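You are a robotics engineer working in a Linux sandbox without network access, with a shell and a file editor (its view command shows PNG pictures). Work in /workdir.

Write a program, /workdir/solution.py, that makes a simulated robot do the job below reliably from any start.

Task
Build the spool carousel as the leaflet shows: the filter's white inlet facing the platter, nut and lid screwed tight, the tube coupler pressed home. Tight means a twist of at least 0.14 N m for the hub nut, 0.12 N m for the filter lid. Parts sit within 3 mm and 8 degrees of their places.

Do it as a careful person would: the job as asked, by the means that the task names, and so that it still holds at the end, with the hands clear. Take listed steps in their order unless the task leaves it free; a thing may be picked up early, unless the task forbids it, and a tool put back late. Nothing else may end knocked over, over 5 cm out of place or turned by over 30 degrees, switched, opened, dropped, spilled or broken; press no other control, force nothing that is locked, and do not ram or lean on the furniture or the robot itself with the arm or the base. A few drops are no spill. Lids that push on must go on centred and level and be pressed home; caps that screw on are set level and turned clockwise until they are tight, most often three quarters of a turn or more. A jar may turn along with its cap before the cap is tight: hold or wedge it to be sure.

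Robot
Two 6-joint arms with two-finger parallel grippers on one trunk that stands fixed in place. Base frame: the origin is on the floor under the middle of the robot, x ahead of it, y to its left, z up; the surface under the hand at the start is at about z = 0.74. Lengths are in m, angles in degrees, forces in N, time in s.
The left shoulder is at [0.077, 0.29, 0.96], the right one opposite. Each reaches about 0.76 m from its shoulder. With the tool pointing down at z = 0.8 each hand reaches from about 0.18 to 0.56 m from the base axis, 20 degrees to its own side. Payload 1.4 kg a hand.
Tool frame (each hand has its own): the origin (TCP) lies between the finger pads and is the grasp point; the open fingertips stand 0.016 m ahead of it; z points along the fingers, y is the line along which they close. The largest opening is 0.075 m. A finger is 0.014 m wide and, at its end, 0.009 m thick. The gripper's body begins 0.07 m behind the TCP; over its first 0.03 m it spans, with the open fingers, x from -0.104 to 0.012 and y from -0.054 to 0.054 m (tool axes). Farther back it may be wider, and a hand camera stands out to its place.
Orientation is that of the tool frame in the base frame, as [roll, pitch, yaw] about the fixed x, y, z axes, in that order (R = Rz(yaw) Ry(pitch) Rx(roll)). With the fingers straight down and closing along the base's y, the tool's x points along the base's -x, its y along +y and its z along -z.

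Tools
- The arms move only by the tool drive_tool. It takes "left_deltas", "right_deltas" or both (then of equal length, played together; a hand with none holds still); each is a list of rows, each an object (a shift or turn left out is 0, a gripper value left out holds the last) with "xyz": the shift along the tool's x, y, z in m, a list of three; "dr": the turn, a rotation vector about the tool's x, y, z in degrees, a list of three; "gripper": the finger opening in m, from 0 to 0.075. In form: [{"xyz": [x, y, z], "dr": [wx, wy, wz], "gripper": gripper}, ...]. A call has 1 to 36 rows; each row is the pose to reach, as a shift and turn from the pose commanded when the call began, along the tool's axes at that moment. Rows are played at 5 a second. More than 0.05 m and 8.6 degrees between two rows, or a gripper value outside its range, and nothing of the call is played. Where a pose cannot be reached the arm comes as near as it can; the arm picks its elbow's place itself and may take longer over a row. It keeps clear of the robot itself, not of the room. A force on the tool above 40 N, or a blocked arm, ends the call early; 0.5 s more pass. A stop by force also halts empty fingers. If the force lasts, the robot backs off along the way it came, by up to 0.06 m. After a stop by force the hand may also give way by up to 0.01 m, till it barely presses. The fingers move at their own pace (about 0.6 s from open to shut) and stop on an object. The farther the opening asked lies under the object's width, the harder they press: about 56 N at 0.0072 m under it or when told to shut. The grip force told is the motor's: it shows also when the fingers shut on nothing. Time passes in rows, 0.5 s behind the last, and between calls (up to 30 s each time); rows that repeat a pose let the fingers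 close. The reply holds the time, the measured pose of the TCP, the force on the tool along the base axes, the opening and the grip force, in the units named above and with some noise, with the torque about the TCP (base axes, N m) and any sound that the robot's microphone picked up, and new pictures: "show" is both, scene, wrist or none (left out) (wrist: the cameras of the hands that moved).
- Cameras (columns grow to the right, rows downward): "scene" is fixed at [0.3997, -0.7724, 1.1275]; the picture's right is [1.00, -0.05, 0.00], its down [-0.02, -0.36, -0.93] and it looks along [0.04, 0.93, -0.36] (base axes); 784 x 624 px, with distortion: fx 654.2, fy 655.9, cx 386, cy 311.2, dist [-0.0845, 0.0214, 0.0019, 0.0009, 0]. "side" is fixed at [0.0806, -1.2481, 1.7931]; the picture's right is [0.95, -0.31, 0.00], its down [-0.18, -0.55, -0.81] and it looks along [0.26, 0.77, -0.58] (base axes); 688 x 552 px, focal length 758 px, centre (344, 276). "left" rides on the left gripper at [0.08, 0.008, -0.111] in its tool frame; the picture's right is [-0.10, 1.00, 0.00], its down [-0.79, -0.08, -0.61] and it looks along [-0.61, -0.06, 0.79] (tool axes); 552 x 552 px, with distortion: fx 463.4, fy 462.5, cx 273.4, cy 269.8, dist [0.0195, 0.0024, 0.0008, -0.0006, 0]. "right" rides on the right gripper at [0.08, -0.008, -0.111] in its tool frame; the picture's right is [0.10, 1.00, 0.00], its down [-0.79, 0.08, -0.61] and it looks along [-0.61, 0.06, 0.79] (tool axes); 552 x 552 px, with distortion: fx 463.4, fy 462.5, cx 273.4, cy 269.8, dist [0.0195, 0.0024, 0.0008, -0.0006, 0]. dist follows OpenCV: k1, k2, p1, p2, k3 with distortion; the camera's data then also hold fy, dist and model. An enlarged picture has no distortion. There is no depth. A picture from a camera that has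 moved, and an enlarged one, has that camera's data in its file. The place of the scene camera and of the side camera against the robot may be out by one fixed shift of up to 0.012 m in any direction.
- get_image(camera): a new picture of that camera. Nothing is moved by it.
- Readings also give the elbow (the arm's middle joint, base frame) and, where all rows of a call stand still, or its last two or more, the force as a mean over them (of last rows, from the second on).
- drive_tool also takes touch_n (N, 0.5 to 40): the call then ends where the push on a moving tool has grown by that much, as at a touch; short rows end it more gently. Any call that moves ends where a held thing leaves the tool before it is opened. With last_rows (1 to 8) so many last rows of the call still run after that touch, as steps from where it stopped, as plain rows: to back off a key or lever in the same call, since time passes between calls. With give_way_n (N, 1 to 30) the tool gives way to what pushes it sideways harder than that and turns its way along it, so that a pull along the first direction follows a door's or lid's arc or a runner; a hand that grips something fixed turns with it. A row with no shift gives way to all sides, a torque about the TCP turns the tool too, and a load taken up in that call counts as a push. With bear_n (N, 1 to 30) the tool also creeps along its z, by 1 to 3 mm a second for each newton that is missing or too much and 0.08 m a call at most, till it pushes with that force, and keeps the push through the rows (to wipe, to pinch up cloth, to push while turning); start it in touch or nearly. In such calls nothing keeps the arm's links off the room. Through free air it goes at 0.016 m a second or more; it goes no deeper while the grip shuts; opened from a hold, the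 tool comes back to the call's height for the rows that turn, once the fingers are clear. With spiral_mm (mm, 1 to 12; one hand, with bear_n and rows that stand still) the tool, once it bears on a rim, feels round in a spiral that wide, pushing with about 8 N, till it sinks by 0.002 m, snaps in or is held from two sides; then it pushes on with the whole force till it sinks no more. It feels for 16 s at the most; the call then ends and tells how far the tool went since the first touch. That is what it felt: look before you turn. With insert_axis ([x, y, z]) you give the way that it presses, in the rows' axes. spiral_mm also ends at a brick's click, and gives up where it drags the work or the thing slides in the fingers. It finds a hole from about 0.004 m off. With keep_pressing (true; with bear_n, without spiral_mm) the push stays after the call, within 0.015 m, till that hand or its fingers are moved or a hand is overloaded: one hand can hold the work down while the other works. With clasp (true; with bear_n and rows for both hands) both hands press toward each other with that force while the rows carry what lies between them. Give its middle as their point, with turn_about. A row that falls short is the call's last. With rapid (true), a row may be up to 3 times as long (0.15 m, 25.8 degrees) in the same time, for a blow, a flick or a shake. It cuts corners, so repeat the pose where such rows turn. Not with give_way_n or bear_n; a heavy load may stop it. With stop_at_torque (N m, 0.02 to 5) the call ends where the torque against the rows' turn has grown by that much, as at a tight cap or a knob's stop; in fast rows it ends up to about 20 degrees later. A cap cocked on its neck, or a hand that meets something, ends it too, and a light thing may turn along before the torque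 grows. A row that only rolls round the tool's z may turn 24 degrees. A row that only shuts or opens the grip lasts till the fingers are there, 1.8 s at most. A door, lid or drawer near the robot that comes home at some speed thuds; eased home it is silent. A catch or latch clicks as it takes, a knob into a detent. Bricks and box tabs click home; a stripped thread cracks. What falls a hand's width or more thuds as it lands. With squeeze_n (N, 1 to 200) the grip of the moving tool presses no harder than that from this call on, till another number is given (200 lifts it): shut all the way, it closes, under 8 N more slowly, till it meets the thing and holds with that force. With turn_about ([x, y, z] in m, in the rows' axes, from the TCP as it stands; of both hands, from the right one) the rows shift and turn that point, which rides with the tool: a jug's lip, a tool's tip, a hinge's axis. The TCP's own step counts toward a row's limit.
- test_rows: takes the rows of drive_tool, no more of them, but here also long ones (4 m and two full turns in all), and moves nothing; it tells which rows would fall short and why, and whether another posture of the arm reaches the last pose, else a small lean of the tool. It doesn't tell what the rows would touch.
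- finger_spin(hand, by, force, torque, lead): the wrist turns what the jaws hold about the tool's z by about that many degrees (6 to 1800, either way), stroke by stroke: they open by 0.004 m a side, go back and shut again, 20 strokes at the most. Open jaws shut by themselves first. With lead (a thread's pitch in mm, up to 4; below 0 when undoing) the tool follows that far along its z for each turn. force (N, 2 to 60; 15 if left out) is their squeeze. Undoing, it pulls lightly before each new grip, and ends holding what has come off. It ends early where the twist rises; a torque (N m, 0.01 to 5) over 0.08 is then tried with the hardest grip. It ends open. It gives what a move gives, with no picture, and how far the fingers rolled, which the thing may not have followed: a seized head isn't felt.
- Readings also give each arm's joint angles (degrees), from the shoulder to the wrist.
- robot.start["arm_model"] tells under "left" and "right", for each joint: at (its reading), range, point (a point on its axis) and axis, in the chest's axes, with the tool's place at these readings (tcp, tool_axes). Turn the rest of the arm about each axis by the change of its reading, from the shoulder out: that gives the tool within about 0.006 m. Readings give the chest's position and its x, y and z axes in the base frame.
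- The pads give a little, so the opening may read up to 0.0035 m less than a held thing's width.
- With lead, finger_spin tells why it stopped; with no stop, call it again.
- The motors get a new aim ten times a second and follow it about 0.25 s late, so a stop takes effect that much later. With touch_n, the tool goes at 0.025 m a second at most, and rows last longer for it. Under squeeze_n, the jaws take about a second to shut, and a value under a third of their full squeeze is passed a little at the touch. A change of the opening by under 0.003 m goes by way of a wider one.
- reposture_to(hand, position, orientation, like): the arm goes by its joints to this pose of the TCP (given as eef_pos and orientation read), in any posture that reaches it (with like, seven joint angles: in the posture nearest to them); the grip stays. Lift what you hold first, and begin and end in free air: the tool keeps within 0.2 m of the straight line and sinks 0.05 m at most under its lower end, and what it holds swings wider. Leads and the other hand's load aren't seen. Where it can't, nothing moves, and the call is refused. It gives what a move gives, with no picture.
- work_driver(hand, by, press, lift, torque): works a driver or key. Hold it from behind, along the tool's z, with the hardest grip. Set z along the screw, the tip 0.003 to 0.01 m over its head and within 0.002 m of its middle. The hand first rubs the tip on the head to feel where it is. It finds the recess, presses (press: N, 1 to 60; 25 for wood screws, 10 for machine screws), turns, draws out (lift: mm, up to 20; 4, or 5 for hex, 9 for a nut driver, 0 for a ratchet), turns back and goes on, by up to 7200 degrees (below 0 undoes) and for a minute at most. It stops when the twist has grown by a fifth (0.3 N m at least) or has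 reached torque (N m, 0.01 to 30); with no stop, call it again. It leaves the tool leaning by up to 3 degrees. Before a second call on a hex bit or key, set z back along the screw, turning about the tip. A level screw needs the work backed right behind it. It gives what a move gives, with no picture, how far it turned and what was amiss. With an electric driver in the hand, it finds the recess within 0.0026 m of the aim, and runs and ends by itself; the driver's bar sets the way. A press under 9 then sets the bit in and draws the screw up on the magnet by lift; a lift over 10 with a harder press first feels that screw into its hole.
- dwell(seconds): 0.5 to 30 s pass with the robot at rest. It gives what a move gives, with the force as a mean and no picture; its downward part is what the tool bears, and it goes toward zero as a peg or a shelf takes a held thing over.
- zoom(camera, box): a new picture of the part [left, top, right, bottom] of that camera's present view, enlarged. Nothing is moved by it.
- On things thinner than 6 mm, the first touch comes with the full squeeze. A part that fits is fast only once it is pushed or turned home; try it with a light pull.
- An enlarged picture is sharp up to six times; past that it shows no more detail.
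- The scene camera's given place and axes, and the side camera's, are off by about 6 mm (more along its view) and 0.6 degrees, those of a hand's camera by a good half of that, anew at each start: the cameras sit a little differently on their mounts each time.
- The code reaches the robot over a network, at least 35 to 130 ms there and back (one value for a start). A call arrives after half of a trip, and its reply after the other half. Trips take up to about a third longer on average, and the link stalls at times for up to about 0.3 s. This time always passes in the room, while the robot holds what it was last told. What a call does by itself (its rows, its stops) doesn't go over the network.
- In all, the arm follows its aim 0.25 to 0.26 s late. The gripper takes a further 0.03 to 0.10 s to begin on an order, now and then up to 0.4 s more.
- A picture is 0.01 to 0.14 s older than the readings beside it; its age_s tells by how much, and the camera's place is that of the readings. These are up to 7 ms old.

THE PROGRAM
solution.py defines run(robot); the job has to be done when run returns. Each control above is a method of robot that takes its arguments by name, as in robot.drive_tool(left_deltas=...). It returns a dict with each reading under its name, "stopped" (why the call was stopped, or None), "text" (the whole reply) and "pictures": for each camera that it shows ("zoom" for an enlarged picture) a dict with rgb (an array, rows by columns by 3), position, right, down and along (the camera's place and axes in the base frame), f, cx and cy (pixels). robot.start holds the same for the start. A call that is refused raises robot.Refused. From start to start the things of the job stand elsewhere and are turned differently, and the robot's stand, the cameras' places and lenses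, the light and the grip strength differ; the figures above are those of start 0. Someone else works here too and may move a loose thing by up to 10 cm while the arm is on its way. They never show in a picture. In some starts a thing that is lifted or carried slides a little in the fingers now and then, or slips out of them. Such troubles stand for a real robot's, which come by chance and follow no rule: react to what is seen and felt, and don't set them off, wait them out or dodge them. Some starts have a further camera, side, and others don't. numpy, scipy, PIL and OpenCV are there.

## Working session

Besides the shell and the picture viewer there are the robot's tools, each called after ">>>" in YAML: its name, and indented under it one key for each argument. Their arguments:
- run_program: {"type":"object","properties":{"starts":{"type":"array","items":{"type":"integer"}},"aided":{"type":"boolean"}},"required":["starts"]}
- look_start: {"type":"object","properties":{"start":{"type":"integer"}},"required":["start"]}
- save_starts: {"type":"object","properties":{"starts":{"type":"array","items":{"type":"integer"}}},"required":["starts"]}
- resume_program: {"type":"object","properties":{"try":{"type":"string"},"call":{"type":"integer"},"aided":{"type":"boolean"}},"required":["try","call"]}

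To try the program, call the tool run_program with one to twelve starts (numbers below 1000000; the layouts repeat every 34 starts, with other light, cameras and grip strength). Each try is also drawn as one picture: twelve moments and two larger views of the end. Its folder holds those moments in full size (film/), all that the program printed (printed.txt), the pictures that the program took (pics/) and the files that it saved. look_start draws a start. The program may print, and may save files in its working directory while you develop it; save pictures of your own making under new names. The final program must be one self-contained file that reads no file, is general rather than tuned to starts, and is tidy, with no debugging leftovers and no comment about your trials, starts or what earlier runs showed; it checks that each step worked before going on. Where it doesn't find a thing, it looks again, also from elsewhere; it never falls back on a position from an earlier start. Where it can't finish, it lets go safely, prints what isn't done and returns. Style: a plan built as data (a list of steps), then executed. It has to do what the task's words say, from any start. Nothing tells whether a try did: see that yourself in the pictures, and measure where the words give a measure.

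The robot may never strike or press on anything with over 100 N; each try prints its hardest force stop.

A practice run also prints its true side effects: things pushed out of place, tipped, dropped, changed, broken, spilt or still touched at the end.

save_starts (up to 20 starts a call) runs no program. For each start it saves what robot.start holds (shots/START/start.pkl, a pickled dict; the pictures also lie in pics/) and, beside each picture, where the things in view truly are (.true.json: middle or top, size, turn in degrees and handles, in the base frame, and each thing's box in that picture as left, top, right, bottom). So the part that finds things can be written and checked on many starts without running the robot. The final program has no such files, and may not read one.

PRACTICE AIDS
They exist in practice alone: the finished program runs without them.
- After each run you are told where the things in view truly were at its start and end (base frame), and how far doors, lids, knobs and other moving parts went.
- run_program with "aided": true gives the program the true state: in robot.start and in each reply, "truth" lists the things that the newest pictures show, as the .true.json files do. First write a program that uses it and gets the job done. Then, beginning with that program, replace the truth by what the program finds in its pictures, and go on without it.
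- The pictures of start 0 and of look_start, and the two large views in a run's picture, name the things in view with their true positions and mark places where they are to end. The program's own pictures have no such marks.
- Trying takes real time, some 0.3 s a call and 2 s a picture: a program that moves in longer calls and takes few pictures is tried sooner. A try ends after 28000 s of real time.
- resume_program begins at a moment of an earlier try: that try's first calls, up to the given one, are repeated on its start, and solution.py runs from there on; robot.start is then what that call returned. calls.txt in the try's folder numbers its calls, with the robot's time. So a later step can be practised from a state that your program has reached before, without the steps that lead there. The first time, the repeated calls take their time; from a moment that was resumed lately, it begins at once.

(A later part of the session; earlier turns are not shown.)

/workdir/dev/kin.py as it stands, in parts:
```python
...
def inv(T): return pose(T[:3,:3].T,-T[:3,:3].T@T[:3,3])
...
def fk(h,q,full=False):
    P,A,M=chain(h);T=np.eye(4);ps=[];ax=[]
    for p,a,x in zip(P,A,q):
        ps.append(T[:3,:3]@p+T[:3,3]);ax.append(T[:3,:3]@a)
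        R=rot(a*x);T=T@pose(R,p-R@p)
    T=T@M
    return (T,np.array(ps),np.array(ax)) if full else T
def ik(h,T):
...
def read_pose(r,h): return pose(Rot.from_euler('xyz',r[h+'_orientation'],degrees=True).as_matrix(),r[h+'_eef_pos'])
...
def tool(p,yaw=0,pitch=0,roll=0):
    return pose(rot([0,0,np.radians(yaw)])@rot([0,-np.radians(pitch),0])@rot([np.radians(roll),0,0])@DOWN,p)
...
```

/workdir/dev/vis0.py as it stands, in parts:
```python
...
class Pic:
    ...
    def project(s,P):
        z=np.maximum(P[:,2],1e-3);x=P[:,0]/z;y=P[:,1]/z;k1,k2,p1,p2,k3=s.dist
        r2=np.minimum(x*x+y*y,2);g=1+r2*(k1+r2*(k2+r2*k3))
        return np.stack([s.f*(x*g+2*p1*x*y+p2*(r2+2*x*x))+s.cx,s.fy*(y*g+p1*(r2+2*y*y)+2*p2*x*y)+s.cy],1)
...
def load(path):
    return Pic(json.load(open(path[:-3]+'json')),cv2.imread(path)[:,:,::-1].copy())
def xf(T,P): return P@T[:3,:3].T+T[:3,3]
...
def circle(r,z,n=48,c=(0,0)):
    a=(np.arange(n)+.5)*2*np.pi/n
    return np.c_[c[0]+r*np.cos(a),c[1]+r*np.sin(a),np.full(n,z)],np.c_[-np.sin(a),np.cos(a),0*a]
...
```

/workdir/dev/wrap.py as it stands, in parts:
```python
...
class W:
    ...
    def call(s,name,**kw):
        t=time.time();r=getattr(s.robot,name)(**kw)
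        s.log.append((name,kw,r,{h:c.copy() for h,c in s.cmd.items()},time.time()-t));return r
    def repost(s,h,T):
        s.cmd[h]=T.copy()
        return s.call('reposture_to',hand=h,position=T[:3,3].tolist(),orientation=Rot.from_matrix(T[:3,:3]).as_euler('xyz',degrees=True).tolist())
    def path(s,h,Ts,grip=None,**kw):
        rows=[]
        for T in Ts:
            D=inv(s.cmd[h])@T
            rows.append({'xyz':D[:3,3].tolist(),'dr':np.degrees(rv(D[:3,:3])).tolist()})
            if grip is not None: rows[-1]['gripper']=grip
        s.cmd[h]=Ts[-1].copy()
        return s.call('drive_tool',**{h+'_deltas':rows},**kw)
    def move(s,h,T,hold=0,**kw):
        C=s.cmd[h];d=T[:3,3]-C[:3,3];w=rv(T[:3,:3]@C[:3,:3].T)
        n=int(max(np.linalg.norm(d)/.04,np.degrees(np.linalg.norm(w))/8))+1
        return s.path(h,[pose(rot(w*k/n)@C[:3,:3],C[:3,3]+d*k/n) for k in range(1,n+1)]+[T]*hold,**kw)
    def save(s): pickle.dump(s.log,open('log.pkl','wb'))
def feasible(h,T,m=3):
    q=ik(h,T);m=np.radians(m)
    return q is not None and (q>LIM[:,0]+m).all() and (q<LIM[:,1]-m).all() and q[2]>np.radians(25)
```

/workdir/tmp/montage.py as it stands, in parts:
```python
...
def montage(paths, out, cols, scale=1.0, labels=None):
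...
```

>>> run_program:
  starts: [10]

```text
start 10: the program ran to its end; ended at 51 s after 35 calls; force stops 0; side effects: none; picture: runs/008_start10/film.png
truly, at the start (base frame, m): carousel base middle [0.315, 0.081, 0.773], turned -90.0 degrees; ball cage middle [0.297, 0.373, 0.749], turned 137.0 degrees; steel ball middle [0.564, 0.096, 0.749], turned -91.0 degrees; steel ball middle [0.207, 0.123, 0.749], turned 139.0 degrees; steel ball middle [0.317, -0.084, 0.749], turned -128.0 degrees; steel ball middle [0.533, -0.12, 0.749], turned 139.0 degrees; steel ball middle [0.365, -0.254, 0.749], turned 76.0 degrees; steel ball middle [0.37, 0.219, 0.749], turned 126.0 degrees; spool platter middle [0.462, 0.341, 0.753], turned -90.0 degrees; ball bearing middle [0.516, 0.205, 0.759], turned -90.0 degrees; hub adapter middle [0.317, -0.166, 0.751], turned -6.0 degrees; brass washer middle [0.516, 0.15, 0.757], turned -90.0 degrees; filter post middle [0.516, 0.09, 0.786], turned -90.0 degrees; filter housing middle [0.234, -0.168, 0.759], turned -175.0 degrees; felt wiper middle [0.379, -0.202, 0.749], turned 112.0 degrees; hub nut middle [0.242, -0.102, 0.746], turned -27.0 degrees
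truly, at the end (base frame, m): carousel base middle [0.315, 0.081, 0.773], turned -90.0 degrees; ball cage middle [0.297, 0.373, 0.749], turned 137.0 degrees; steel ball middle [0.564, 0.096, 0.749], turned -91.0 degrees; steel ball middle [0.207, 0.123, 0.749], turned 139.0 degrees; steel ball middle [0.317, -0.084, 0.749], turned -128.0 degrees; steel ball middle [0.533, -0.12, 0.749], turned 139.0 degrees; steel ball middle [0.365, -0.254, 0.749], turned 76.0 degrees; steel ball middle [0.37, 0.219, 0.749], turned 126.0 degrees; spool platter middle [0.462, 0.341, 0.753], turned -90.0 degrees; ball bearing middle [0.516, 0.205, 0.759], turned -90.0 degrees; hub adapter middle [0.317, -0.166, 0.751], turned -6.0 degrees; brass washer middle [0.516, 0.15, 0.757], turned -90.0 degrees; filter post middle [0.516, 0.09, 0.786], turned -90.0 degrees; filter housing middle [0.234, -0.168, 0.759], turned -175.0 degrees; felt wiper middle [0.379, -0.202, 0.749], turned 112.0 degrees; hub nut middle [0.242, -0.102, 0.746], turned -27.0 degrees
59 -0.17 -0.03 -0.06] F [0.17, -0.41, -0.01]
tiny p [-2.6  0.2 -1.3] dq [ 0.11  0.05 -0.03  0.09 -0.01  0.01] e [ 0.15 -0.22  0.61 -0.19 -0.02 -0.04] F [0.13, -0.19, 0.13]
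servo0 p [-0.91 -0.24 -0.12] dq [ 0.06 -0.23  0.34 -0.21 -0.1  -0.04] e [ 0.06 -0.23  0.34 -0.21 -0.1  -0.04] F None
servo1 p [-0.71  0.26  0.28] dq [ 0.05  0.01 -0.08  0.27  0.08 -0.04] e [ 0.05  0.01 -0.08  0.27  0.08 -0.04] F None
servo2 p [ 0.19  0.16 -0.02] dq [-0.04  0.02 -0.03  0.   -0.01 -0.04] e [-0.04  0.02 -0.03  0.   -0.01 -0.04] F None
servo3 p [ 0.09 -0.04 -0.02] dq [-0.    0.02 -0.02  0.   -0.   -0.  ] e [-0.    0.02 -0.02  0.   -0.   -0.  ] F None
servo0 p [1.26 0.59 0.31] dq [-0.17 -0.02 -0.05 -0.13 -0.01 -0.17] e [-0.17 -0.02 -0.05 -0.13 -0.01 -0.17] F None
servo1 p [0.46 0.79 0.41] dq [-0.15 -0.1   0.04 -0.03  0.   -0.05] e [-0.15 -0.1   0.04 -0.03  0.   -0.05] F None
servo2 p [0.46 0.69 0.41] dq [-0.13 -0.09  0.02 -0.03  0.   -0.04] e [-0.13 -0.09  0.02 -0.03  0.   -0.04] F None
servo3 p [-0.44  0.29  0.41] dq [-0.02 -0.14  0.08  0.06  0.01  0.08] e [-0.02 -0.14  0.08  0.06  0.01  0.08] F None
servo0 p [0.27 0.42 1.93] dq [-0.13 -0.31 -0.05  0.15 -0.09 -0.03] e [-0.13 -0.31 -0.05  0.15 -0.09 -0.03] F None
servo1 p [ 0.27 -0.38  1.83] dq [ 0.05 -0.32 -0.01  0.03  0.01 -0.05] e [ 0.05 -0.32 -0.01  0.03  0.01 -0.05] F None
servo2 p [-0.23 -0.28 -0.47] dq [ 0.05  0.1  -0.02  0.02  0.    0.05] e [ 0.05  0.1  -0.02  0.02  0.    0.05] F None
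servo3 p [ 0.17 -0.08 -0.57] dq [ 0.    0.08  0.03 -0.11  0.    0.  ] e [ 0.    0.08  0.03 -0.11  0.    0.  ] F None
servo0 p [-1.28 -1.31 -2.33] dq [ 0.31  0.6  -0.21  0.22  0.07  0.22] e [ 0.31  0.6  -0.21  0.22  0.07  0.22] F None
servo1 p [-0.48 -0.81 -1.93] dq [ 0.14  0.4  -0.05 -0.05 -0.01  0.15] e [ 0.14  0.4  -0.05 -0.05 -0.01  0.15] F None
servo2 p [-0.08 -0.21 -0.63] dq [ 0.03  0.14 -0.03 -0.01 -0.01  0.03] e [ 0.03  0.14 -0.03 -0.01 -0.01  0.03] F None
servo3 p [-0.18 -0.21 -0.53] dq [ 0.04  0.12 -0.02  0.   -0.    0.04] e [ 0.04  0.12 -0.02  0.   -0.    0.04] F None
servo0 p [-0.2   0.25 -2.23] dq [-0.04  0.48 -0.06 -0.02 -0.07 -0.13] e [-0.04  0.48 -0.06 -0.02 -0.07 -0.13] F None
servo1 p [ 0.    0.55 -1.93] dq [-0.11  0.46 -0.11  0.05 -0.06 -0.1 ] e [-0.11  0.46 -0.11  0.05 -0.06 -0.1 ] F None
servo2 p [-0.1   0.45 -1.93] dq [-0.08  0.46 -0.1   0.04 -0.07 -0.17] e [-0.08  0.46 -0.1   0.04 -0.07 -0.17] F None
servo3 p [-0.3   0.05 -1.93] dq [-0.    0.46 -0.1   0.04 -0.06 -0.09] e [-0.    0.46 -0.1   0.04 -0.06 -0.09] F None
```

```bash
cd /workdir; head -22 runs/008_start10/printed.txt | sed 's/  */ /g'
```

```text
dither p [-2.1 0.7 -0.9] dq [ 0.04 -0.29 0.6 -0.21 -0.02 -0.06] e [ 0.04 -0.29 0.6 -0.21 -0.02 -0.06] F None
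same p [-2.2 0.5 -0.8] dq [ 0.04 -0.01 -0.01 0.02 0.01 0.04] e [ 0.08 -0.3 0.59 -0.19 -0.01 -0.02] F [1.26, -0.56, 0.74]
same p [-2.3 0.5 -0.9] dq [ 0.04 -0.02 0.03 -0.01 0.01 0.04] e [ 0.09 -0.31 0.63 -0.22 -0.01 -0.01] F [1.03, -0.59, 0.45]
same p [-2.3 0.6 -0.9] dq [ 0.03 -0.03 0.04 -0.01 0. 0.03] e [ 0.07 -0.32 0.64 -0.22 -0.01 -0.03] F [0.92, -0.54, 0.37]
same p [-2.4 0.6 -0.9] dq [ 0.04 -0.05 0.06 -0.01 0.01 0.04] e [ 0.08 -0.34 0.67 -0.23 -0.01 -0.02] F [1.0, -0.59, 0.52]
same p [-2.4 0.6 -1. ] dq [ 0.04 -0.04 0.08 -0.04 0.01 0.04] e [ 0.08 -0.33 0.68 -0.25 -0.01 -0.02] F [0.87, -0.41, 0.66]
tiny p [-2.4 0.6 -1. ] dq [ 0.04 -0.04 0.08 -0.04 0.01 0.04] e [ 0.08 -0.33 0.68 -0.25 -0.01 -0.02] F [0.85, -0.47, 0.46]
tiny p [-2.5 0.6 -1. ] dq [ 0.04 -0.06 0.1 -0.04 0.01 0.04] e [ 0.08 -0.35 0.7 -0.26 -0.01 -0.01] F [0.79, -0.58, 0.52]
tiny p [-2.5 0.7 -1.1] dq [ 0.03 -0.06 0.13 -0.07 0. 0.03] e [ 0.07 -0.35 0.73 -0.28 -0.01 -0.03] F [1.0, -0.44, 0.39]
tiny p [-2.6 0.7 -1.1] dq [ 0.04 -0.08 0.15 -0.07 0.01 0.03] e [ 0.08 -0.37 0.75 -0.29 -0.01 -0.02] F [0.77, -0.44, 0.28]
tiny p [-2.6 0.7 -1.1] dq [ 0.03 0.03 0.08 -0.01 -0. 0.03] e [ 0.07 -0.28 0.64 -0.16 -0.02 -0.02] F [0.57, -0.43, 0.46]
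tiny p [-2.5 0.4 -1.2] dq [ 0.07 0.04 -0.05 0.11 0. 0.07] e [ 0.11 -0.23 0.6 -0.17 -0.01 0.01] F [0.05, 0.18, -0.11]
tiny p [-2.3 0.8 -1.2] dq [-0.01 0.09 0.03 -0.02 -0.01 -0. ] e [ 0.04 -0.23 0.59 -0.17 -0.03 -0.06] F [0.17, -0.41, -0.01]
tiny p [-2.6 0.2 -1.3] dq [ 0.11 0.05 -0.03 0.09 -0.01 0.01] e [ 0.15 -0.22 0.61 -0.19 -0.02 -0.04] F [0.13, -0.19, 0.13]
servo0 p [-0.91 -0.24 -0.12] dq [ 0.06 -0.23 0.34 -0.21 -0.1 -0.04] e [ 0.06 -0.23 0.34 -0.21 -0.1 -0.04] F None
servo1 p [-0.71 0.26 0.28] dq [ 0.05 0.01 -0.08 0.27 0.08 -0.04] e [ 0.05 0.01 -0.08 0.27 0.08 -0.04] F None
servo2 p [ 0.19 0.16 -0.02] dq [-0.04 0.02 -0.03 0. -0.01 -0.04] e [-0.04 0.02 -0.03 0. -0.01 -0.04] F None
servo3 p [ 0.09 -0.04 -0.02] dq [-0. 0.02 -0.02 0. -0. -0. ] e [-0. 0.02 -0.02 0. -0. -0. ] F None
servo0 p [1.26 0.59 0.31] dq [-0.17 -0.02 -0.05 -0.13 -0.01 -0.17] e [-0.17 -0.02 -0.05 -0.13 -0.01 -0.17] F None
servo1 p [0.46 0.79 0.41] dq [-0.15 -0.1 0.04 -0.03 0. -0.05] e [-0.15 -0.1 0.04 -0.03 0. -0.05] F None
servo2 p [0.46 0.69 0.41] dq [-0.13 -0.09 0.02 -0.03 0. -0.04] e [-0.13 -0.09 0.02 -0.03 0. -0.04] F None
servo3 p [-0.44 0.29 0.41] dq [-0.02 -0.14 0.08 0.06 0.01 0.08] e [-0.02 -0.14 0.08 0.06 0.01 0.08] F None
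```

```bash
cd /workdir
cat > solution.py <<'E'
import sys
sys.path.insert(0,'/workdir/dev')
from wrap import *
from vis0 import Pic,xf
def run(robot):
    w=W(robot)
    w.repost('left',tool([.3,.36,.95],0,10));h='right';w.repost(h,tool([.3,-.25,.95],0,10))
    sp=robot.start['pictures']['scene'];S=Pic(sp,sp['rgb'])
    p=np.array([.33,-.25,.87]);az=np.degrees(np.arctan2(*(p-S.T[:3,3])[[1,0]]));el=np.degrees(np.arcsin((S.T[2,3]-p[2])/np.linalg.norm(p-S.T[:3,3])))
    for T,g in((tool(p,az-90,0,-el*0),.075),(tool(p,az,-el*.8,0),.075),(tool(p,az,-el*.8,0),0)):
        if not feasible(h,T): print('skip');continue
        r=w.move(h,T,hold=4,grip=g);uv=S.project(xf(inv(S.T)@T,np.array([[-.02,0,-.05]])))[0]
        w.call('zoom',camera='scene',box=[int(v) for v in(uv[0]-170,max(0,uv[1]-140),uv[0]+170,uv[1]+140)]);w.log[-1][1]['tag']='hand'
    w.move(h,tool([.40,-.33,.86],0,0),grip=.075);w.move(h,tool([.40,-.33,.79],0,0))
    for g in(.075,.055,.035,.015,0):
        r=w.path(h,[w.cmd[h]]*5,grip=g,show='wrist');w.log[-1][1]['tag']='finger'
    T0=tool([.40,-.33,.765],0,10);w.move(h,T0)
    def show(tag,r):
        T=read_pose(r,h);C=w.cmd[h]
        print(tag,'p',(T[:3,3]-T0[:3,3])*1e3,'dq',np.degrees(ik(h,T)-ik(h,C)),'F',r.get(h+'_mean force'),r[h+'_torque'],r['stopped'])
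    q0=ik(h,T0);_,ps,ax=fk(h,q0,True);J=np.r_[np.cross(ax,xf(T0,np.array([[0,0,.016]]))-ps).T,ax.T];K=np.array([80,80,80,10,10,10.])
    T1=T0.copy();T1[2,3]-=.012;q1=ik(h,T1)
    for W_ in([0,0,0,0,0,0],[0,0,-3,0,0,0],[0,0,-6,0,0,0],[0,0,-10,0,0,0],[0,0,-15,0,0,0],[0,0,-20,0,0,0],[2,0,-20,0,0,0],[4,0,-20,0,0,0],[-2,0,-20,0,0,0],[-4,0,-20,0,0,0],[0,2,-20,0,0,0],[0,4,-20,0,0,0],[0,-4,-20,0,0,0],[0,0,-10,0,0,0]):
        r=w.move(h,fk(h,q1+J.T@np.array(W_)/K),hold=4);show(str(W_[:3]),r)
    w.move(h,tool([.40,-.33,.9],0,10),grip=.075)
    h='left';T0=tool([.33,.09,.87],-30,0);q0=ik(h,T0);w.move(h,T0)
    sg=np.array([1,1,-1,1,1,1])
    for x in(3,-1,-3,0,-.8,-.4,.2,0,1.5,1,.7,1.2):
        q=ik(h,w.cmd[h])
        if x in(-1,):x=2.6
        r=w.move(h,fk(h,q0+np.radians(x)*sg*[.5,1,1,1,.7,.7]),hold=4,show='wrist');w.log[-1][1]['tag']='lash'
    w.save()
E
```

```text
(no output)
```

>>> run_program:
  starts: [10]

```text
start 10: the program ran to its end; ended at 73 s after 44 calls; force stops 0; side effects: none; picture: runs/009_start10/film.png
truly, at the start (base frame, m): carousel base middle [0.315, 0.081, 0.773], turned -90.0 degrees; ball cage middle [0.297, 0.373, 0.749], turned 137.0 degrees; steel ball middle [0.564, 0.096, 0.749], turned -91.0 degrees; steel ball middle [0.207, 0.123, 0.749], turned 139.0 degrees; steel ball middle [0.317, -0.084, 0.749], turned -128.0 degrees; steel ball middle [0.533, -0.12, 0.749], turned 139.0 degrees; steel ball middle [0.365, -0.254, 0.749], turned 76.0 degrees; steel ball middle [0.37, 0.219, 0.749], turned 126.0 degrees; spool platter middle [0.462, 0.341, 0.753], turned -90.0 degrees; ball bearing middle [0.516, 0.205, 0.759], turned -90.0 degrees; hub adapter middle [0.317, -0.166, 0.751], turned -6.0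 degrees; brass washer middle [0.516, 0.15, 0.757], turned -90.0 degrees; filter post middle [0.516, 0.09, 0.786], turned -90.0 degrees; filter housing middle [0.234, -0.168, 0.759], turned -175.0 degrees; felt wiper middle [0.379, -0.202, 0.749], turned 112.0 degrees; hub nut middle [0.242, -0.102, 0.746], turned -27.0 degrees
truly, at the end (base frame, m): carousel base middle [0.315, 0.081, 0.773], turned -90.0 degrees; ball cage middle [0.297, 0.373, 0.749], turned 137.0 degrees; steel ball middle [0.564, 0.096, 0.749], turned -91.0 degrees; steel ball middle [0.207, 0.123, 0.749], turned 139.0 degrees; steel ball middle [0.317, -0.084, 0.749], turned -128.0 degrees; steel ball middle [0.533, -0.12, 0.749], turned 139.0 degrees; steel ball middle [0.365, -0.254, 0.749], turned 76.0 degrees; steel ball middle [0.37, 0.219, 0.749], turned 126.0 degrees; spool platter middle [0.462, 0.341, 0.753], turned -90.0 degrees; ball bearing middle [0.516, 0.205, 0.759], turned -90.0 degrees; hub adapter middle [0.317, -0.166, 0.751], turned -6.0 degrees; brass washer middle [0.516, 0.15, 0.757], turned -90.0 degrees; filter post middle [0.516, 0.09, 0.786], turned -90.0 degrees; filter housing middle [0.234, -0.168, 0.759], turned -175.0 degrees; felt wiper middle [0.379, -0.202, 0.749], turned 112.0 degrees; hub nut middle [0.242, -0.102, 0.746], turned -27.0 degrees
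[0, 0, 0] p [ 2.9 -1.1 -6.8] dq [-0.02 -0.84 -0.15  0.27  0.22 -0.11] F [-0.28, 0.38, 1.59] [0.0, -0.03, -0.02] None
[0, 0, -3] p [ 2.  -0.3 -8.3] dq [ 0.11 -1.25 -0.58  0.3   0.27 -0.08] F [-0.16, 0.01, 5.27] [0.04, 0.12, 0.0] None
[0, 0, -6] p [ 1.8 -0.6 -8.7] dq [ 0.06 -1.91 -0.91  0.18  0.29 -0.04] F [0.38, 0.12, 8.11] [0.0, 0.11, -0.03] None
[0, 0, -10] p [ 1.5 -0.9 -9.3] dq [ 0.01 -2.72 -1.46  0.15  0.31 -0.09] F [0.21, 0.42, 11.12] [0.01, 0.18, -0.03] None
[0, 0, -15] p [ 1.3 -1.5 -9.9] dq [-0.05 -3.81 -2.04 -0.03  0.43 -0.14] F [0.13, 0.34, 15.81] [-0.01, 0.05, -0.03] None
[0, 0, -20] p [  1.   -1.4 -10.5] dq [-0.08 -4.86 -2.73 -0.05  0.38 -0.07] F [1.37, 0.45, 20.01] [-0.01, 0.21, 0.01] None
[2, 0, -20] p [  1.3  -1.5 -10.5] dq [-0.18 -4.57 -2.08  2.82  0.44 -0.13] F [-3.53, 1.35, 21.56] [-0.03, 0.12, -0.02] None
[4, 0, -20] p [  2.3  -0.1 -10.1] dq [ 0.01 -4.33 -1.48  5.67  0.61 -0.1 ] F [-2.69, 0.07, 21.89] [0.05, 0.28, 0.02] None
[-2, 0, -20] p [ -2.6  -1.7 -11.7] dq [-0.11 -5.12 -3.02 -2.79  0.22 -0.25] F [2.88, 0.32, 20.7] [0.03, 0.05, 0.04] None
[-4, 0, -20] p [ -4.2  -1.6 -12.2] dq [-0.01 -5.39 -3.52 -5.61  0.18 -0.2 ] F [5.5, -0.1, 20.43] [0.02, 0.09, 0.01] None
[0, 2, -20] p [  0.8   0.5 -10.2] dq [-0.4  -5.04 -2.59 -0.4   2.15 -0.61] F [2.35, -0.88, 18.8] [-0.09, 0.14, 0.0] None
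[0, 4, -20] p [  0.8   1.7 -10.3] dq [-0.75 -5.06 -2.63 -0.67  4.14 -1.07] F [2.05, -3.25, 18.66] [-0.09, 0.15, 0.02] None
[0, -4, -20] p [  0.8  -3.5 -10. ] dq [ 0.74 -5.04 -2.35  0.19 -3.43  0.78] F [1.39, 3.92, 18.91] [0.1, 0.12, -0.03] None
[0, 0, -10] p [ 1.5 -1.4 -9.1] dq [-0.13 -2.87 -1.25 -0.1   0.19 -0.12] F [1.01, 0.25, 10.87] [-0.02, 0.1, 0.01] None
```

```bash
cd /workdir/dev; python3 - <<'E'
import pickle,cv2,sys
from wrap import *
from vis0 import *
sys.path.insert(0,'../tmp');from montage import montage
log=pickle.load(open('../runs/009_start10/log.pkl','rb'))
ims=[]
for i,l in enumerate(log):
    if l[1].get('tag')=='hand':
        z=l[2]['pictures']['zoom'];P=Pic(z,z['rgb']);T=read_pose(log[i-1][2],'right');im=z['rgb'][:,:,::-1].copy()
        first=not ims
        for a in np.arange(-.11,.111,.01):
            for b in np.arange(-.12,.021,.01):
                p=[a,-.0375,b] if first else [0.005,a,b]
                uv=P.project(xf(inv(P.T)@T,np.array([p])))[0]
                cv2.circle(im,tuple(int(x) for x in uv),4 if abs(a)<1e-6 and abs(b)<1e-6 else 1,(0,0,255) if abs(a)<1e-6 or abs(b)<1e-6 else (0,255,0),-1)
        ims.append(im)
montage(ims[:2],'../tmp/a.png',2)
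E
```

```text
(no output)
```

View /workdir/tmp/a.png

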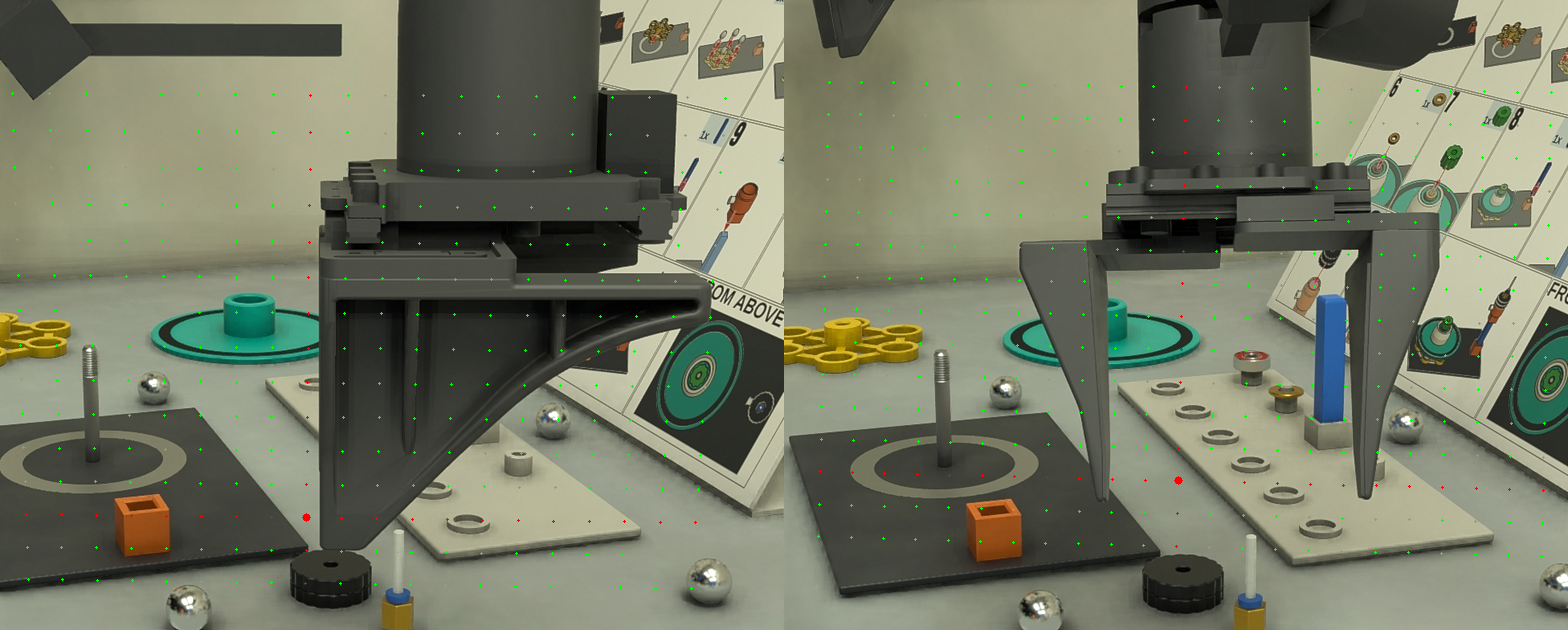

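```bash
cd /workdir && ls -la . dev runs tmp | head -150
```

```text
.:
total 40
drwxr-xr-x  8 agent agent 4096 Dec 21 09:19 .
drwxr-xr-x 22 root  root  4096 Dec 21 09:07 ..
drwxr-xr-x  3 agent agent 4096 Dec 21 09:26 dev
drwxr-xr-x  2 agent agent 4096 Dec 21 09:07 pics
drwxr-xr-x  9 agent agent 4096 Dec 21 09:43 runs
drwxr-xr-x 36 agent agent 4096 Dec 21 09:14 shots
-rw-r--r--  1 agent agent 2105 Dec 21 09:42 solution.py
drwxr-xr-x  3 agent agent 4096 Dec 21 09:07 start0
drwxr-xr-x  2 agent agent 4096 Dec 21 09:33 tmp

dev:
total 52
drwxr-xr-x 3 agent agent  4096 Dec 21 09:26 .
drwxr-xr-x 8 agent agent  4096 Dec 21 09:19 ..
drwxr-xr-x 2 agent agent  4096 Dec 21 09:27 __pycache__
-rw-r--r-- 1 agent agent  3853 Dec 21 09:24 cal1.py
-rw-r--r-- 1 agent agent  1793 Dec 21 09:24 cal2.py
-rw-r--r-- 1 agent agent 18970 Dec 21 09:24 cal_005.pkl
-rw-r--r-- 1 agent agent  2349 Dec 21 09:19 kin.py
-rw-r--r-- 1 agent agent  3754 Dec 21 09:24 vis0.py
-rw-r--r-- 1 agent agent  1364 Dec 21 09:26 wrap.py

runs:
total 36
drwxr-xr-x 9 agent agent 4096 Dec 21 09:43 .
drwxr-xr-x 8 agent agent 4096 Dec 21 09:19 ..
drwxr-xr-x 4 agent agent 4096 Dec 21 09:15 003_start0
drwxr-xr-x 4 agent agent 4096 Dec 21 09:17 004_start14
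drwxr-xr-x 4 agent agent 4096 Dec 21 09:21 005_start0
drwxr-xr-x 4 agent agent 4096 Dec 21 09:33 006_start10
drwxr-xr-x 4 agent agent 4096 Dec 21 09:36 007_start10
drwxr-xr-x 4 agent agent 4096 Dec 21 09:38 008_start10
drwxr-xr-x 4 agent agent 4096 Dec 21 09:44 009_start10

tmp:
total 28616
drwxr-xr-x 2 agent agent    4096 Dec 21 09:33 .
drwxr-xr-x 8 agent agent    4096 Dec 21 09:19 ..
-rw-r--r-- 1 agent agent 1265071 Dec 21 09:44 a.png
-rw-r--r-- 1 agent agent 2402220 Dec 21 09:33 b.png
-rw-r--r-- 1 agent agent 1193283 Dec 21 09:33 c.png
-rw-r--r-- 1 agent agent 3333976 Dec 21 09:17 leaflet.png
-rw-r--r-- 1 agent agent 3828220 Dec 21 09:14 m0.png
-rw-r--r-- 1 agent agent 3783212 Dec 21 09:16 m12.png
-rw-r--r-- 1 agent agent 3724645 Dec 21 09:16 m18.png
-rw-r--r-- 1 agent agent 3624236 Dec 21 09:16 m24.png
-rw-r--r-- 1 agent agent 2440102 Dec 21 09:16 m30.png
-rw-r--r-- 1 agent agent 3679603 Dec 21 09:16 m6.png
-rw-r--r-- 1 agent agent     726 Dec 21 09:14 montage.py
```

```bash
cd /workdir && cat dev/kin.py dev/wrap.py dev/vis0.py
```

```text
import numpy as np
from scipy.spatial.transform import Rotation as Rot
SIDE={'left':1.0,'right':-1.0}
LIM=np.radians([[-148,173],[-88,118],[2,175],[-88,88],[2,178],[-118,118]])
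def rot(v): return Rot.from_rotvec(np.asarray(v,float)).as_matrix()
def rv(R): return Rot.from_matrix(R).as_rotvec()
def pose(R=None,p=(0,0,0)):
    T=np.eye(4)
    if R is not None: T[:3,:3]=R
    T[:3,3]=p
    return T
def inv(T): return pose(T[:3,:3].T,-T[:3,:3].T@T[:3,3])
def chain(h):
    s=SIDE[h]
    P=np.array([[.06,.3*s,.9191],[.08,.3*s,.96],[.08,.3*s,1.224],[.02,.3*s,1.469],[-.0195,.3*s,1.543],[.02,.2647*s,1.543]])
    A=np.array([[0,0,-s],[0,1,0],[0,1,0],[0,1,0],[-s,0,0],[0,1,0.]])
    M=pose(np.array([[1,0,0],[0,0,-s],[0,s,0.]]),[.064,.1337*s,1.543])
    return P,A,M
def fk(h,q,full=False):
    P,A,M=chain(h);T=np.eye(4);ps=[];ax=[]
    for p,a,x in zip(P,A,q):
        ps.append(T[:3,:3]@p+T[:3,3]);ax.append(T[:3,:3]@a)
        R=rot(a*x);T=T@pose(R,p-R@p)
    T=T@M
    return (T,np.array(ps),np.array(ax)) if full else T
def ik(h,T):
    s=SIDE[h];R=T[:3,:3]
    W=T[:3,3]-R@[.044,0,.1663]-[.06,.3*s,.96]
    az=np.arctan2(W[1],W[0]);R1=rot([0,0,-az])@R
    z=R1[:,2]
    q5=np.arccos(np.clip(-s*z[1],-1,1));phi=np.arctan2(z[0],z[2])
    u=np.hypot(W[0],W[1])-.02-.074*np.sin(phi);w=W[2]-.074*np.cos(phi)
    L1,L2,b=.264,np.hypot(.06,.245),np.arctan2(.06,.245)
    c=(u*u+w*w-L1*L1-L2*L2)/(2*L1*L2)
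    if abs(c)>1: return None
    e=np.arccos(c);q2=np.arctan2(u,w)-np.arctan2(L2*np.sin(e),L1+L2*np.cos(e));q3=e+b
    q4=(phi-q2-q3+np.pi)%(2*np.pi)-np.pi
    x=rot([s*q5,0,0])@rot([0,-phi,0])@R1[:,0]
    return np.array([-s*az,q2,q3,q4,q5,np.arctan2(-x[2],x[0])])
def read_pose(r,h): return pose(Rot.from_euler('xyz',r[h+'_orientation'],degrees=True).as_matrix(),r[h+'_eef_pos'])
def read_q(r,h): return np.radians(r[h+'_joint angles'])[[0,1,3,4,5,6]]
DOWN=np.diag([-1.,1,-1])
def tool(p,yaw=0,pitch=0,roll=0):
    return pose(rot([0,0,np.radians(yaw)])@rot([0,-np.radians(pitch),0])@rot([np.radians(roll),0,0])@DOWN,p)
if __name__=='__main__':
    import pickle
    np.set_printoptions(precision=4,suppress=True,linewidth=150)
    for i in (0,2,8):
        s=pickle.load(open(f'../shots/{i}/start.pkl','rb'))
        for h in SIDE:
            T=read_pose(s,h);print(np.degrees(ik(h,T)),np.degrees(read_q(s,h)),(inv(T)@fk(h,read_q(s,h)))[:3,3])
import time,pickle
from kin import *
np.set_printoptions(precision=2,suppress=True,linewidth=170)
class W:
    def __init__(s,robot): s.robot=robot;s.log=[];s.cmd={}
    def call(s,name,**kw):
        t=time.time();r=getattr(s.robot,name)(**kw)
        s.log.append((name,kw,r,{h:c.copy() for h,c in s.cmd.items()},time.time()-t));return r
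    def repost(s,h,T):
        s.cmd[h]=T.copy()
        return s.call('reposture_to',hand=h,position=T[:3,3].tolist(),orientation=Rot.from_matrix(T[:3,:3]).as_euler('xyz',degrees=True).tolist())
    def path(s,h,Ts,grip=None,**kw):
        rows=[]
        for T in Ts:
            D=inv(s.cmd[h])@T
            rows.append({'xyz':D[:3,3].tolist(),'dr':np.degrees(rv(D[:3,:3])).tolist()})
            if grip is not None: rows[-1]['gripper']=grip
        s.cmd[h]=Ts[-1].copy()
        return s.call('drive_tool',**{h+'_deltas':rows},**kw)
    def move(s,h,T,hold=0,**kw):
        C=s.cmd[h];d=T[:3,3]-C[:3,3];w=rv(T[:3,:3]@C[:3,:3].T)
        n=int(max(np.linalg.norm(d)/.04,np.degrees(np.linalg.norm(w))/8))+1
        return s.path(h,[pose(rot(w*k/n)@C[:3,:3],C[:3,3]+d*k/n) for k in range(1,n+1)]+[T]*hold,**kw)
    def save(s): pickle.dump(s.log,open('log.pkl','wb'))
def feasible(h,T,m=3):
    q=ik(h,T);m=np.radians(m)
    return q is not None and (q>LIM[:,0]+m).all() and (q<LIM[:,1]-m).all() and q[2]>np.radians(25)
"""development edge fitter with free geometry parameters (bundle adjustment)"""
import numpy as np, cv2, json
from kin import *
class Pic:
    def __init__(s,d,rgb):
        s.rgb=rgb;s.f=d['f'];s.fy=d.get('fy',d['f']);s.cx=d['cx'];s.cy=d['cy'];s.dist=np.array(d.get('dist',[0]*5),float)
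        U,_,V=np.linalg.svd(np.array([d['right'],d['down'],d['along']]).T)
        s.T=pose(U@V,d['position']);s.img=cv2.GaussianBlur(rgb.astype(np.float32),(0,0),0.6)
    def project(s,P):
        z=np.maximum(P[:,2],1e-3);x=P[:,0]/z;y=P[:,1]/z;k1,k2,p1,p2,k3=s.dist
        r2=np.minimum(x*x+y*y,2);g=1+r2*(k1+r2*(k2+r2*k3))
        return np.stack([s.f*(x*g+2*p1*x*y+p2*(r2+2*x*x))+s.cx,s.fy*(y*g+p1*(r2+2*y*y)+2*p2*x*y)+s.cy],1)
    def ray(s,uv):
        K=np.array([[s.f,0,s.cx],[0,s.fy,s.cy],[0,0,1]])
        n=cv2.undistortPoints(np.asarray(uv,float).reshape(-1,1,2),K,s.dist)[:,0]
        return np.c_[n,np.ones(len(n))]
def load(path):
    return Pic(json.load(open(path[:-3]+'json')),cv2.imread(path)[:,:,::-1].copy())
def xf(T,P): return P@T[:3,:3].T+T[:3,3]
def twist(x): return pose(rot(x[3:]),x[:3])
def circle(r,z,n=48,c=(0,0)):
    a=(np.arange(n)+.5)*2*np.pi/n
    return np.c_[c[0]+r*np.cos(a),c[1]+r*np.sin(a),np.full(n,z)],np.c_[-np.sin(a),np.cos(a),0*a]
def line(a,b,n=10):
    a=np.array(a,float);b=np.array(b,float);t=np.linspace(.08,.92,n)[:,None]
    return a+(b-a)*t,np.tile((b-a)/np.linalg.norm(b-a),(n,1))
def side(eye,r0,z0,r1,z1,n=8,c=(0,0)):
    e=eye-[c[0],c[1],0];rho=np.hypot(e[0],e[1]);az=np.arctan2(e[1],e[0])
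    re=r0+(r1-r0)*(e[2]-z0)/(z1-z0);d=np.arccos(np.clip(re/rho,-1,1))
    o=[line([c[0]+r0*np.cos(a),c[1]+r0*np.sin(a),z0],[c[0]+r1*np.cos(a),c[1]+r1*np.sin(a),z1],n) for a in(az-d,az+d)]
    return np.vstack([o[0][0],o[1][0]]),np.vstack([o[0][1],o[1][1]])
def rect(x0,x1,y0,y1,z,n=10):
    C=[(x0,y0,z),(x1,y0,z),(x1,y1,z),(x0,y1,z)];o=[line(C[i],C[(i+1)%4],n) for i in range(4)]
    return np.vstack([a for a,b in o]),np.vstack([b for a,b in o])
def visible(P,eye,inside,L=.09,step=.0005):
    d=eye-P;d/=np.linalg.norm(d,axis=1,keepdims=True);t=np.arange(.0008,L,step)
    Q=P[:,None]+d[:,None]*t[None,:,None]
    return ~inside(Q).any(1)
def edges(pic,uv,n,R,K=3,thr=2.0,tang=1.5):
    t=np.arange(-R-1,R+1.01,.5,dtype=np.float32);tn=np.c_[-n[:,1],n[:,0]];prof=0
    for o in(-tang,0,tang):
        X=(uv+o*tn)[:,None]+n[:,None]*t[None,:,None]
        prof=prof+cv2.remap(pic.img,X[...,0].astype(np.float32),X[...,1].astype(np.float32),cv2.INTER_CUBIC,borderMode=cv2.BORDER_REPLICATE)/3
    g=np.linalg.norm(prof[:,2:]-prof[:,:-2],axis=2)/3**.5;t=t[1:-1]
    a,b,c=g[:,:-2],g[:,1:-1],g[:,2:]
    pk=np.where((b>a)&(b>=c)&(b>thr),b,0);off=t[1:-1]+.25*(a-c)/np.minimum(a-2*b+c,-1e-6)
    i=np.argsort(-pk,1)[:,:K]
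    return np.take_along_axis(off,i,1),np.take_along_axis(pk,i,1)
def normals(pic,T,P,D):
    uv=pic.project(xf(T,P));d=pic.project(xf(T,P+1e-4*D))-uv;d/=np.linalg.norm(d,axis=1,keepdims=True)+1e-12
    return uv,np.c_[d[:,1],-d[:,0]]
def shift_search(pic,uv,n,R=50):
    g=cv2.GaussianBlur(np.sqrt(pic.img.mean(2)),(0,0),1.5);gx=np.pad(cv2.Sobel(g,-1,1,0)/8,R);gy=np.pad(cv2.Sobel(g,-1,0,1)/8,R)
    S=0
    for (u,v),m in zip(uv.round().astype(int),n):
        if 0<=u<g.shape[1] and 0<=v<g.shape[0]:
            w=(slice(v,v+2*R+1),slice(u,u+2*R+1));S=S+np.minimum(np.abs(gx[w]*m[0]+gy[w]*m[1]),.25)
    j,i=np.unravel_index(S.argmax(),S.shape);return np.array([i-R,j-R])
def draw(pic,uv,ok=None,sc=2):
    im=cv2.resize(pic.rgb[:,:,::-1].copy(),None,fx=sc,fy=sc,interpolation=cv2.INTER_CUBIC)
    for k,p in enumerate(uv):
        if np.abs(p).max()<3000: cv2.circle(im,tuple(int(round(x*8)) for x in (p+.5)*sc-.5),10,(0,255,0) if ok is None or ok[k] else (0,0,255),-1,cv2.LINE_AA,3)
    return im
```

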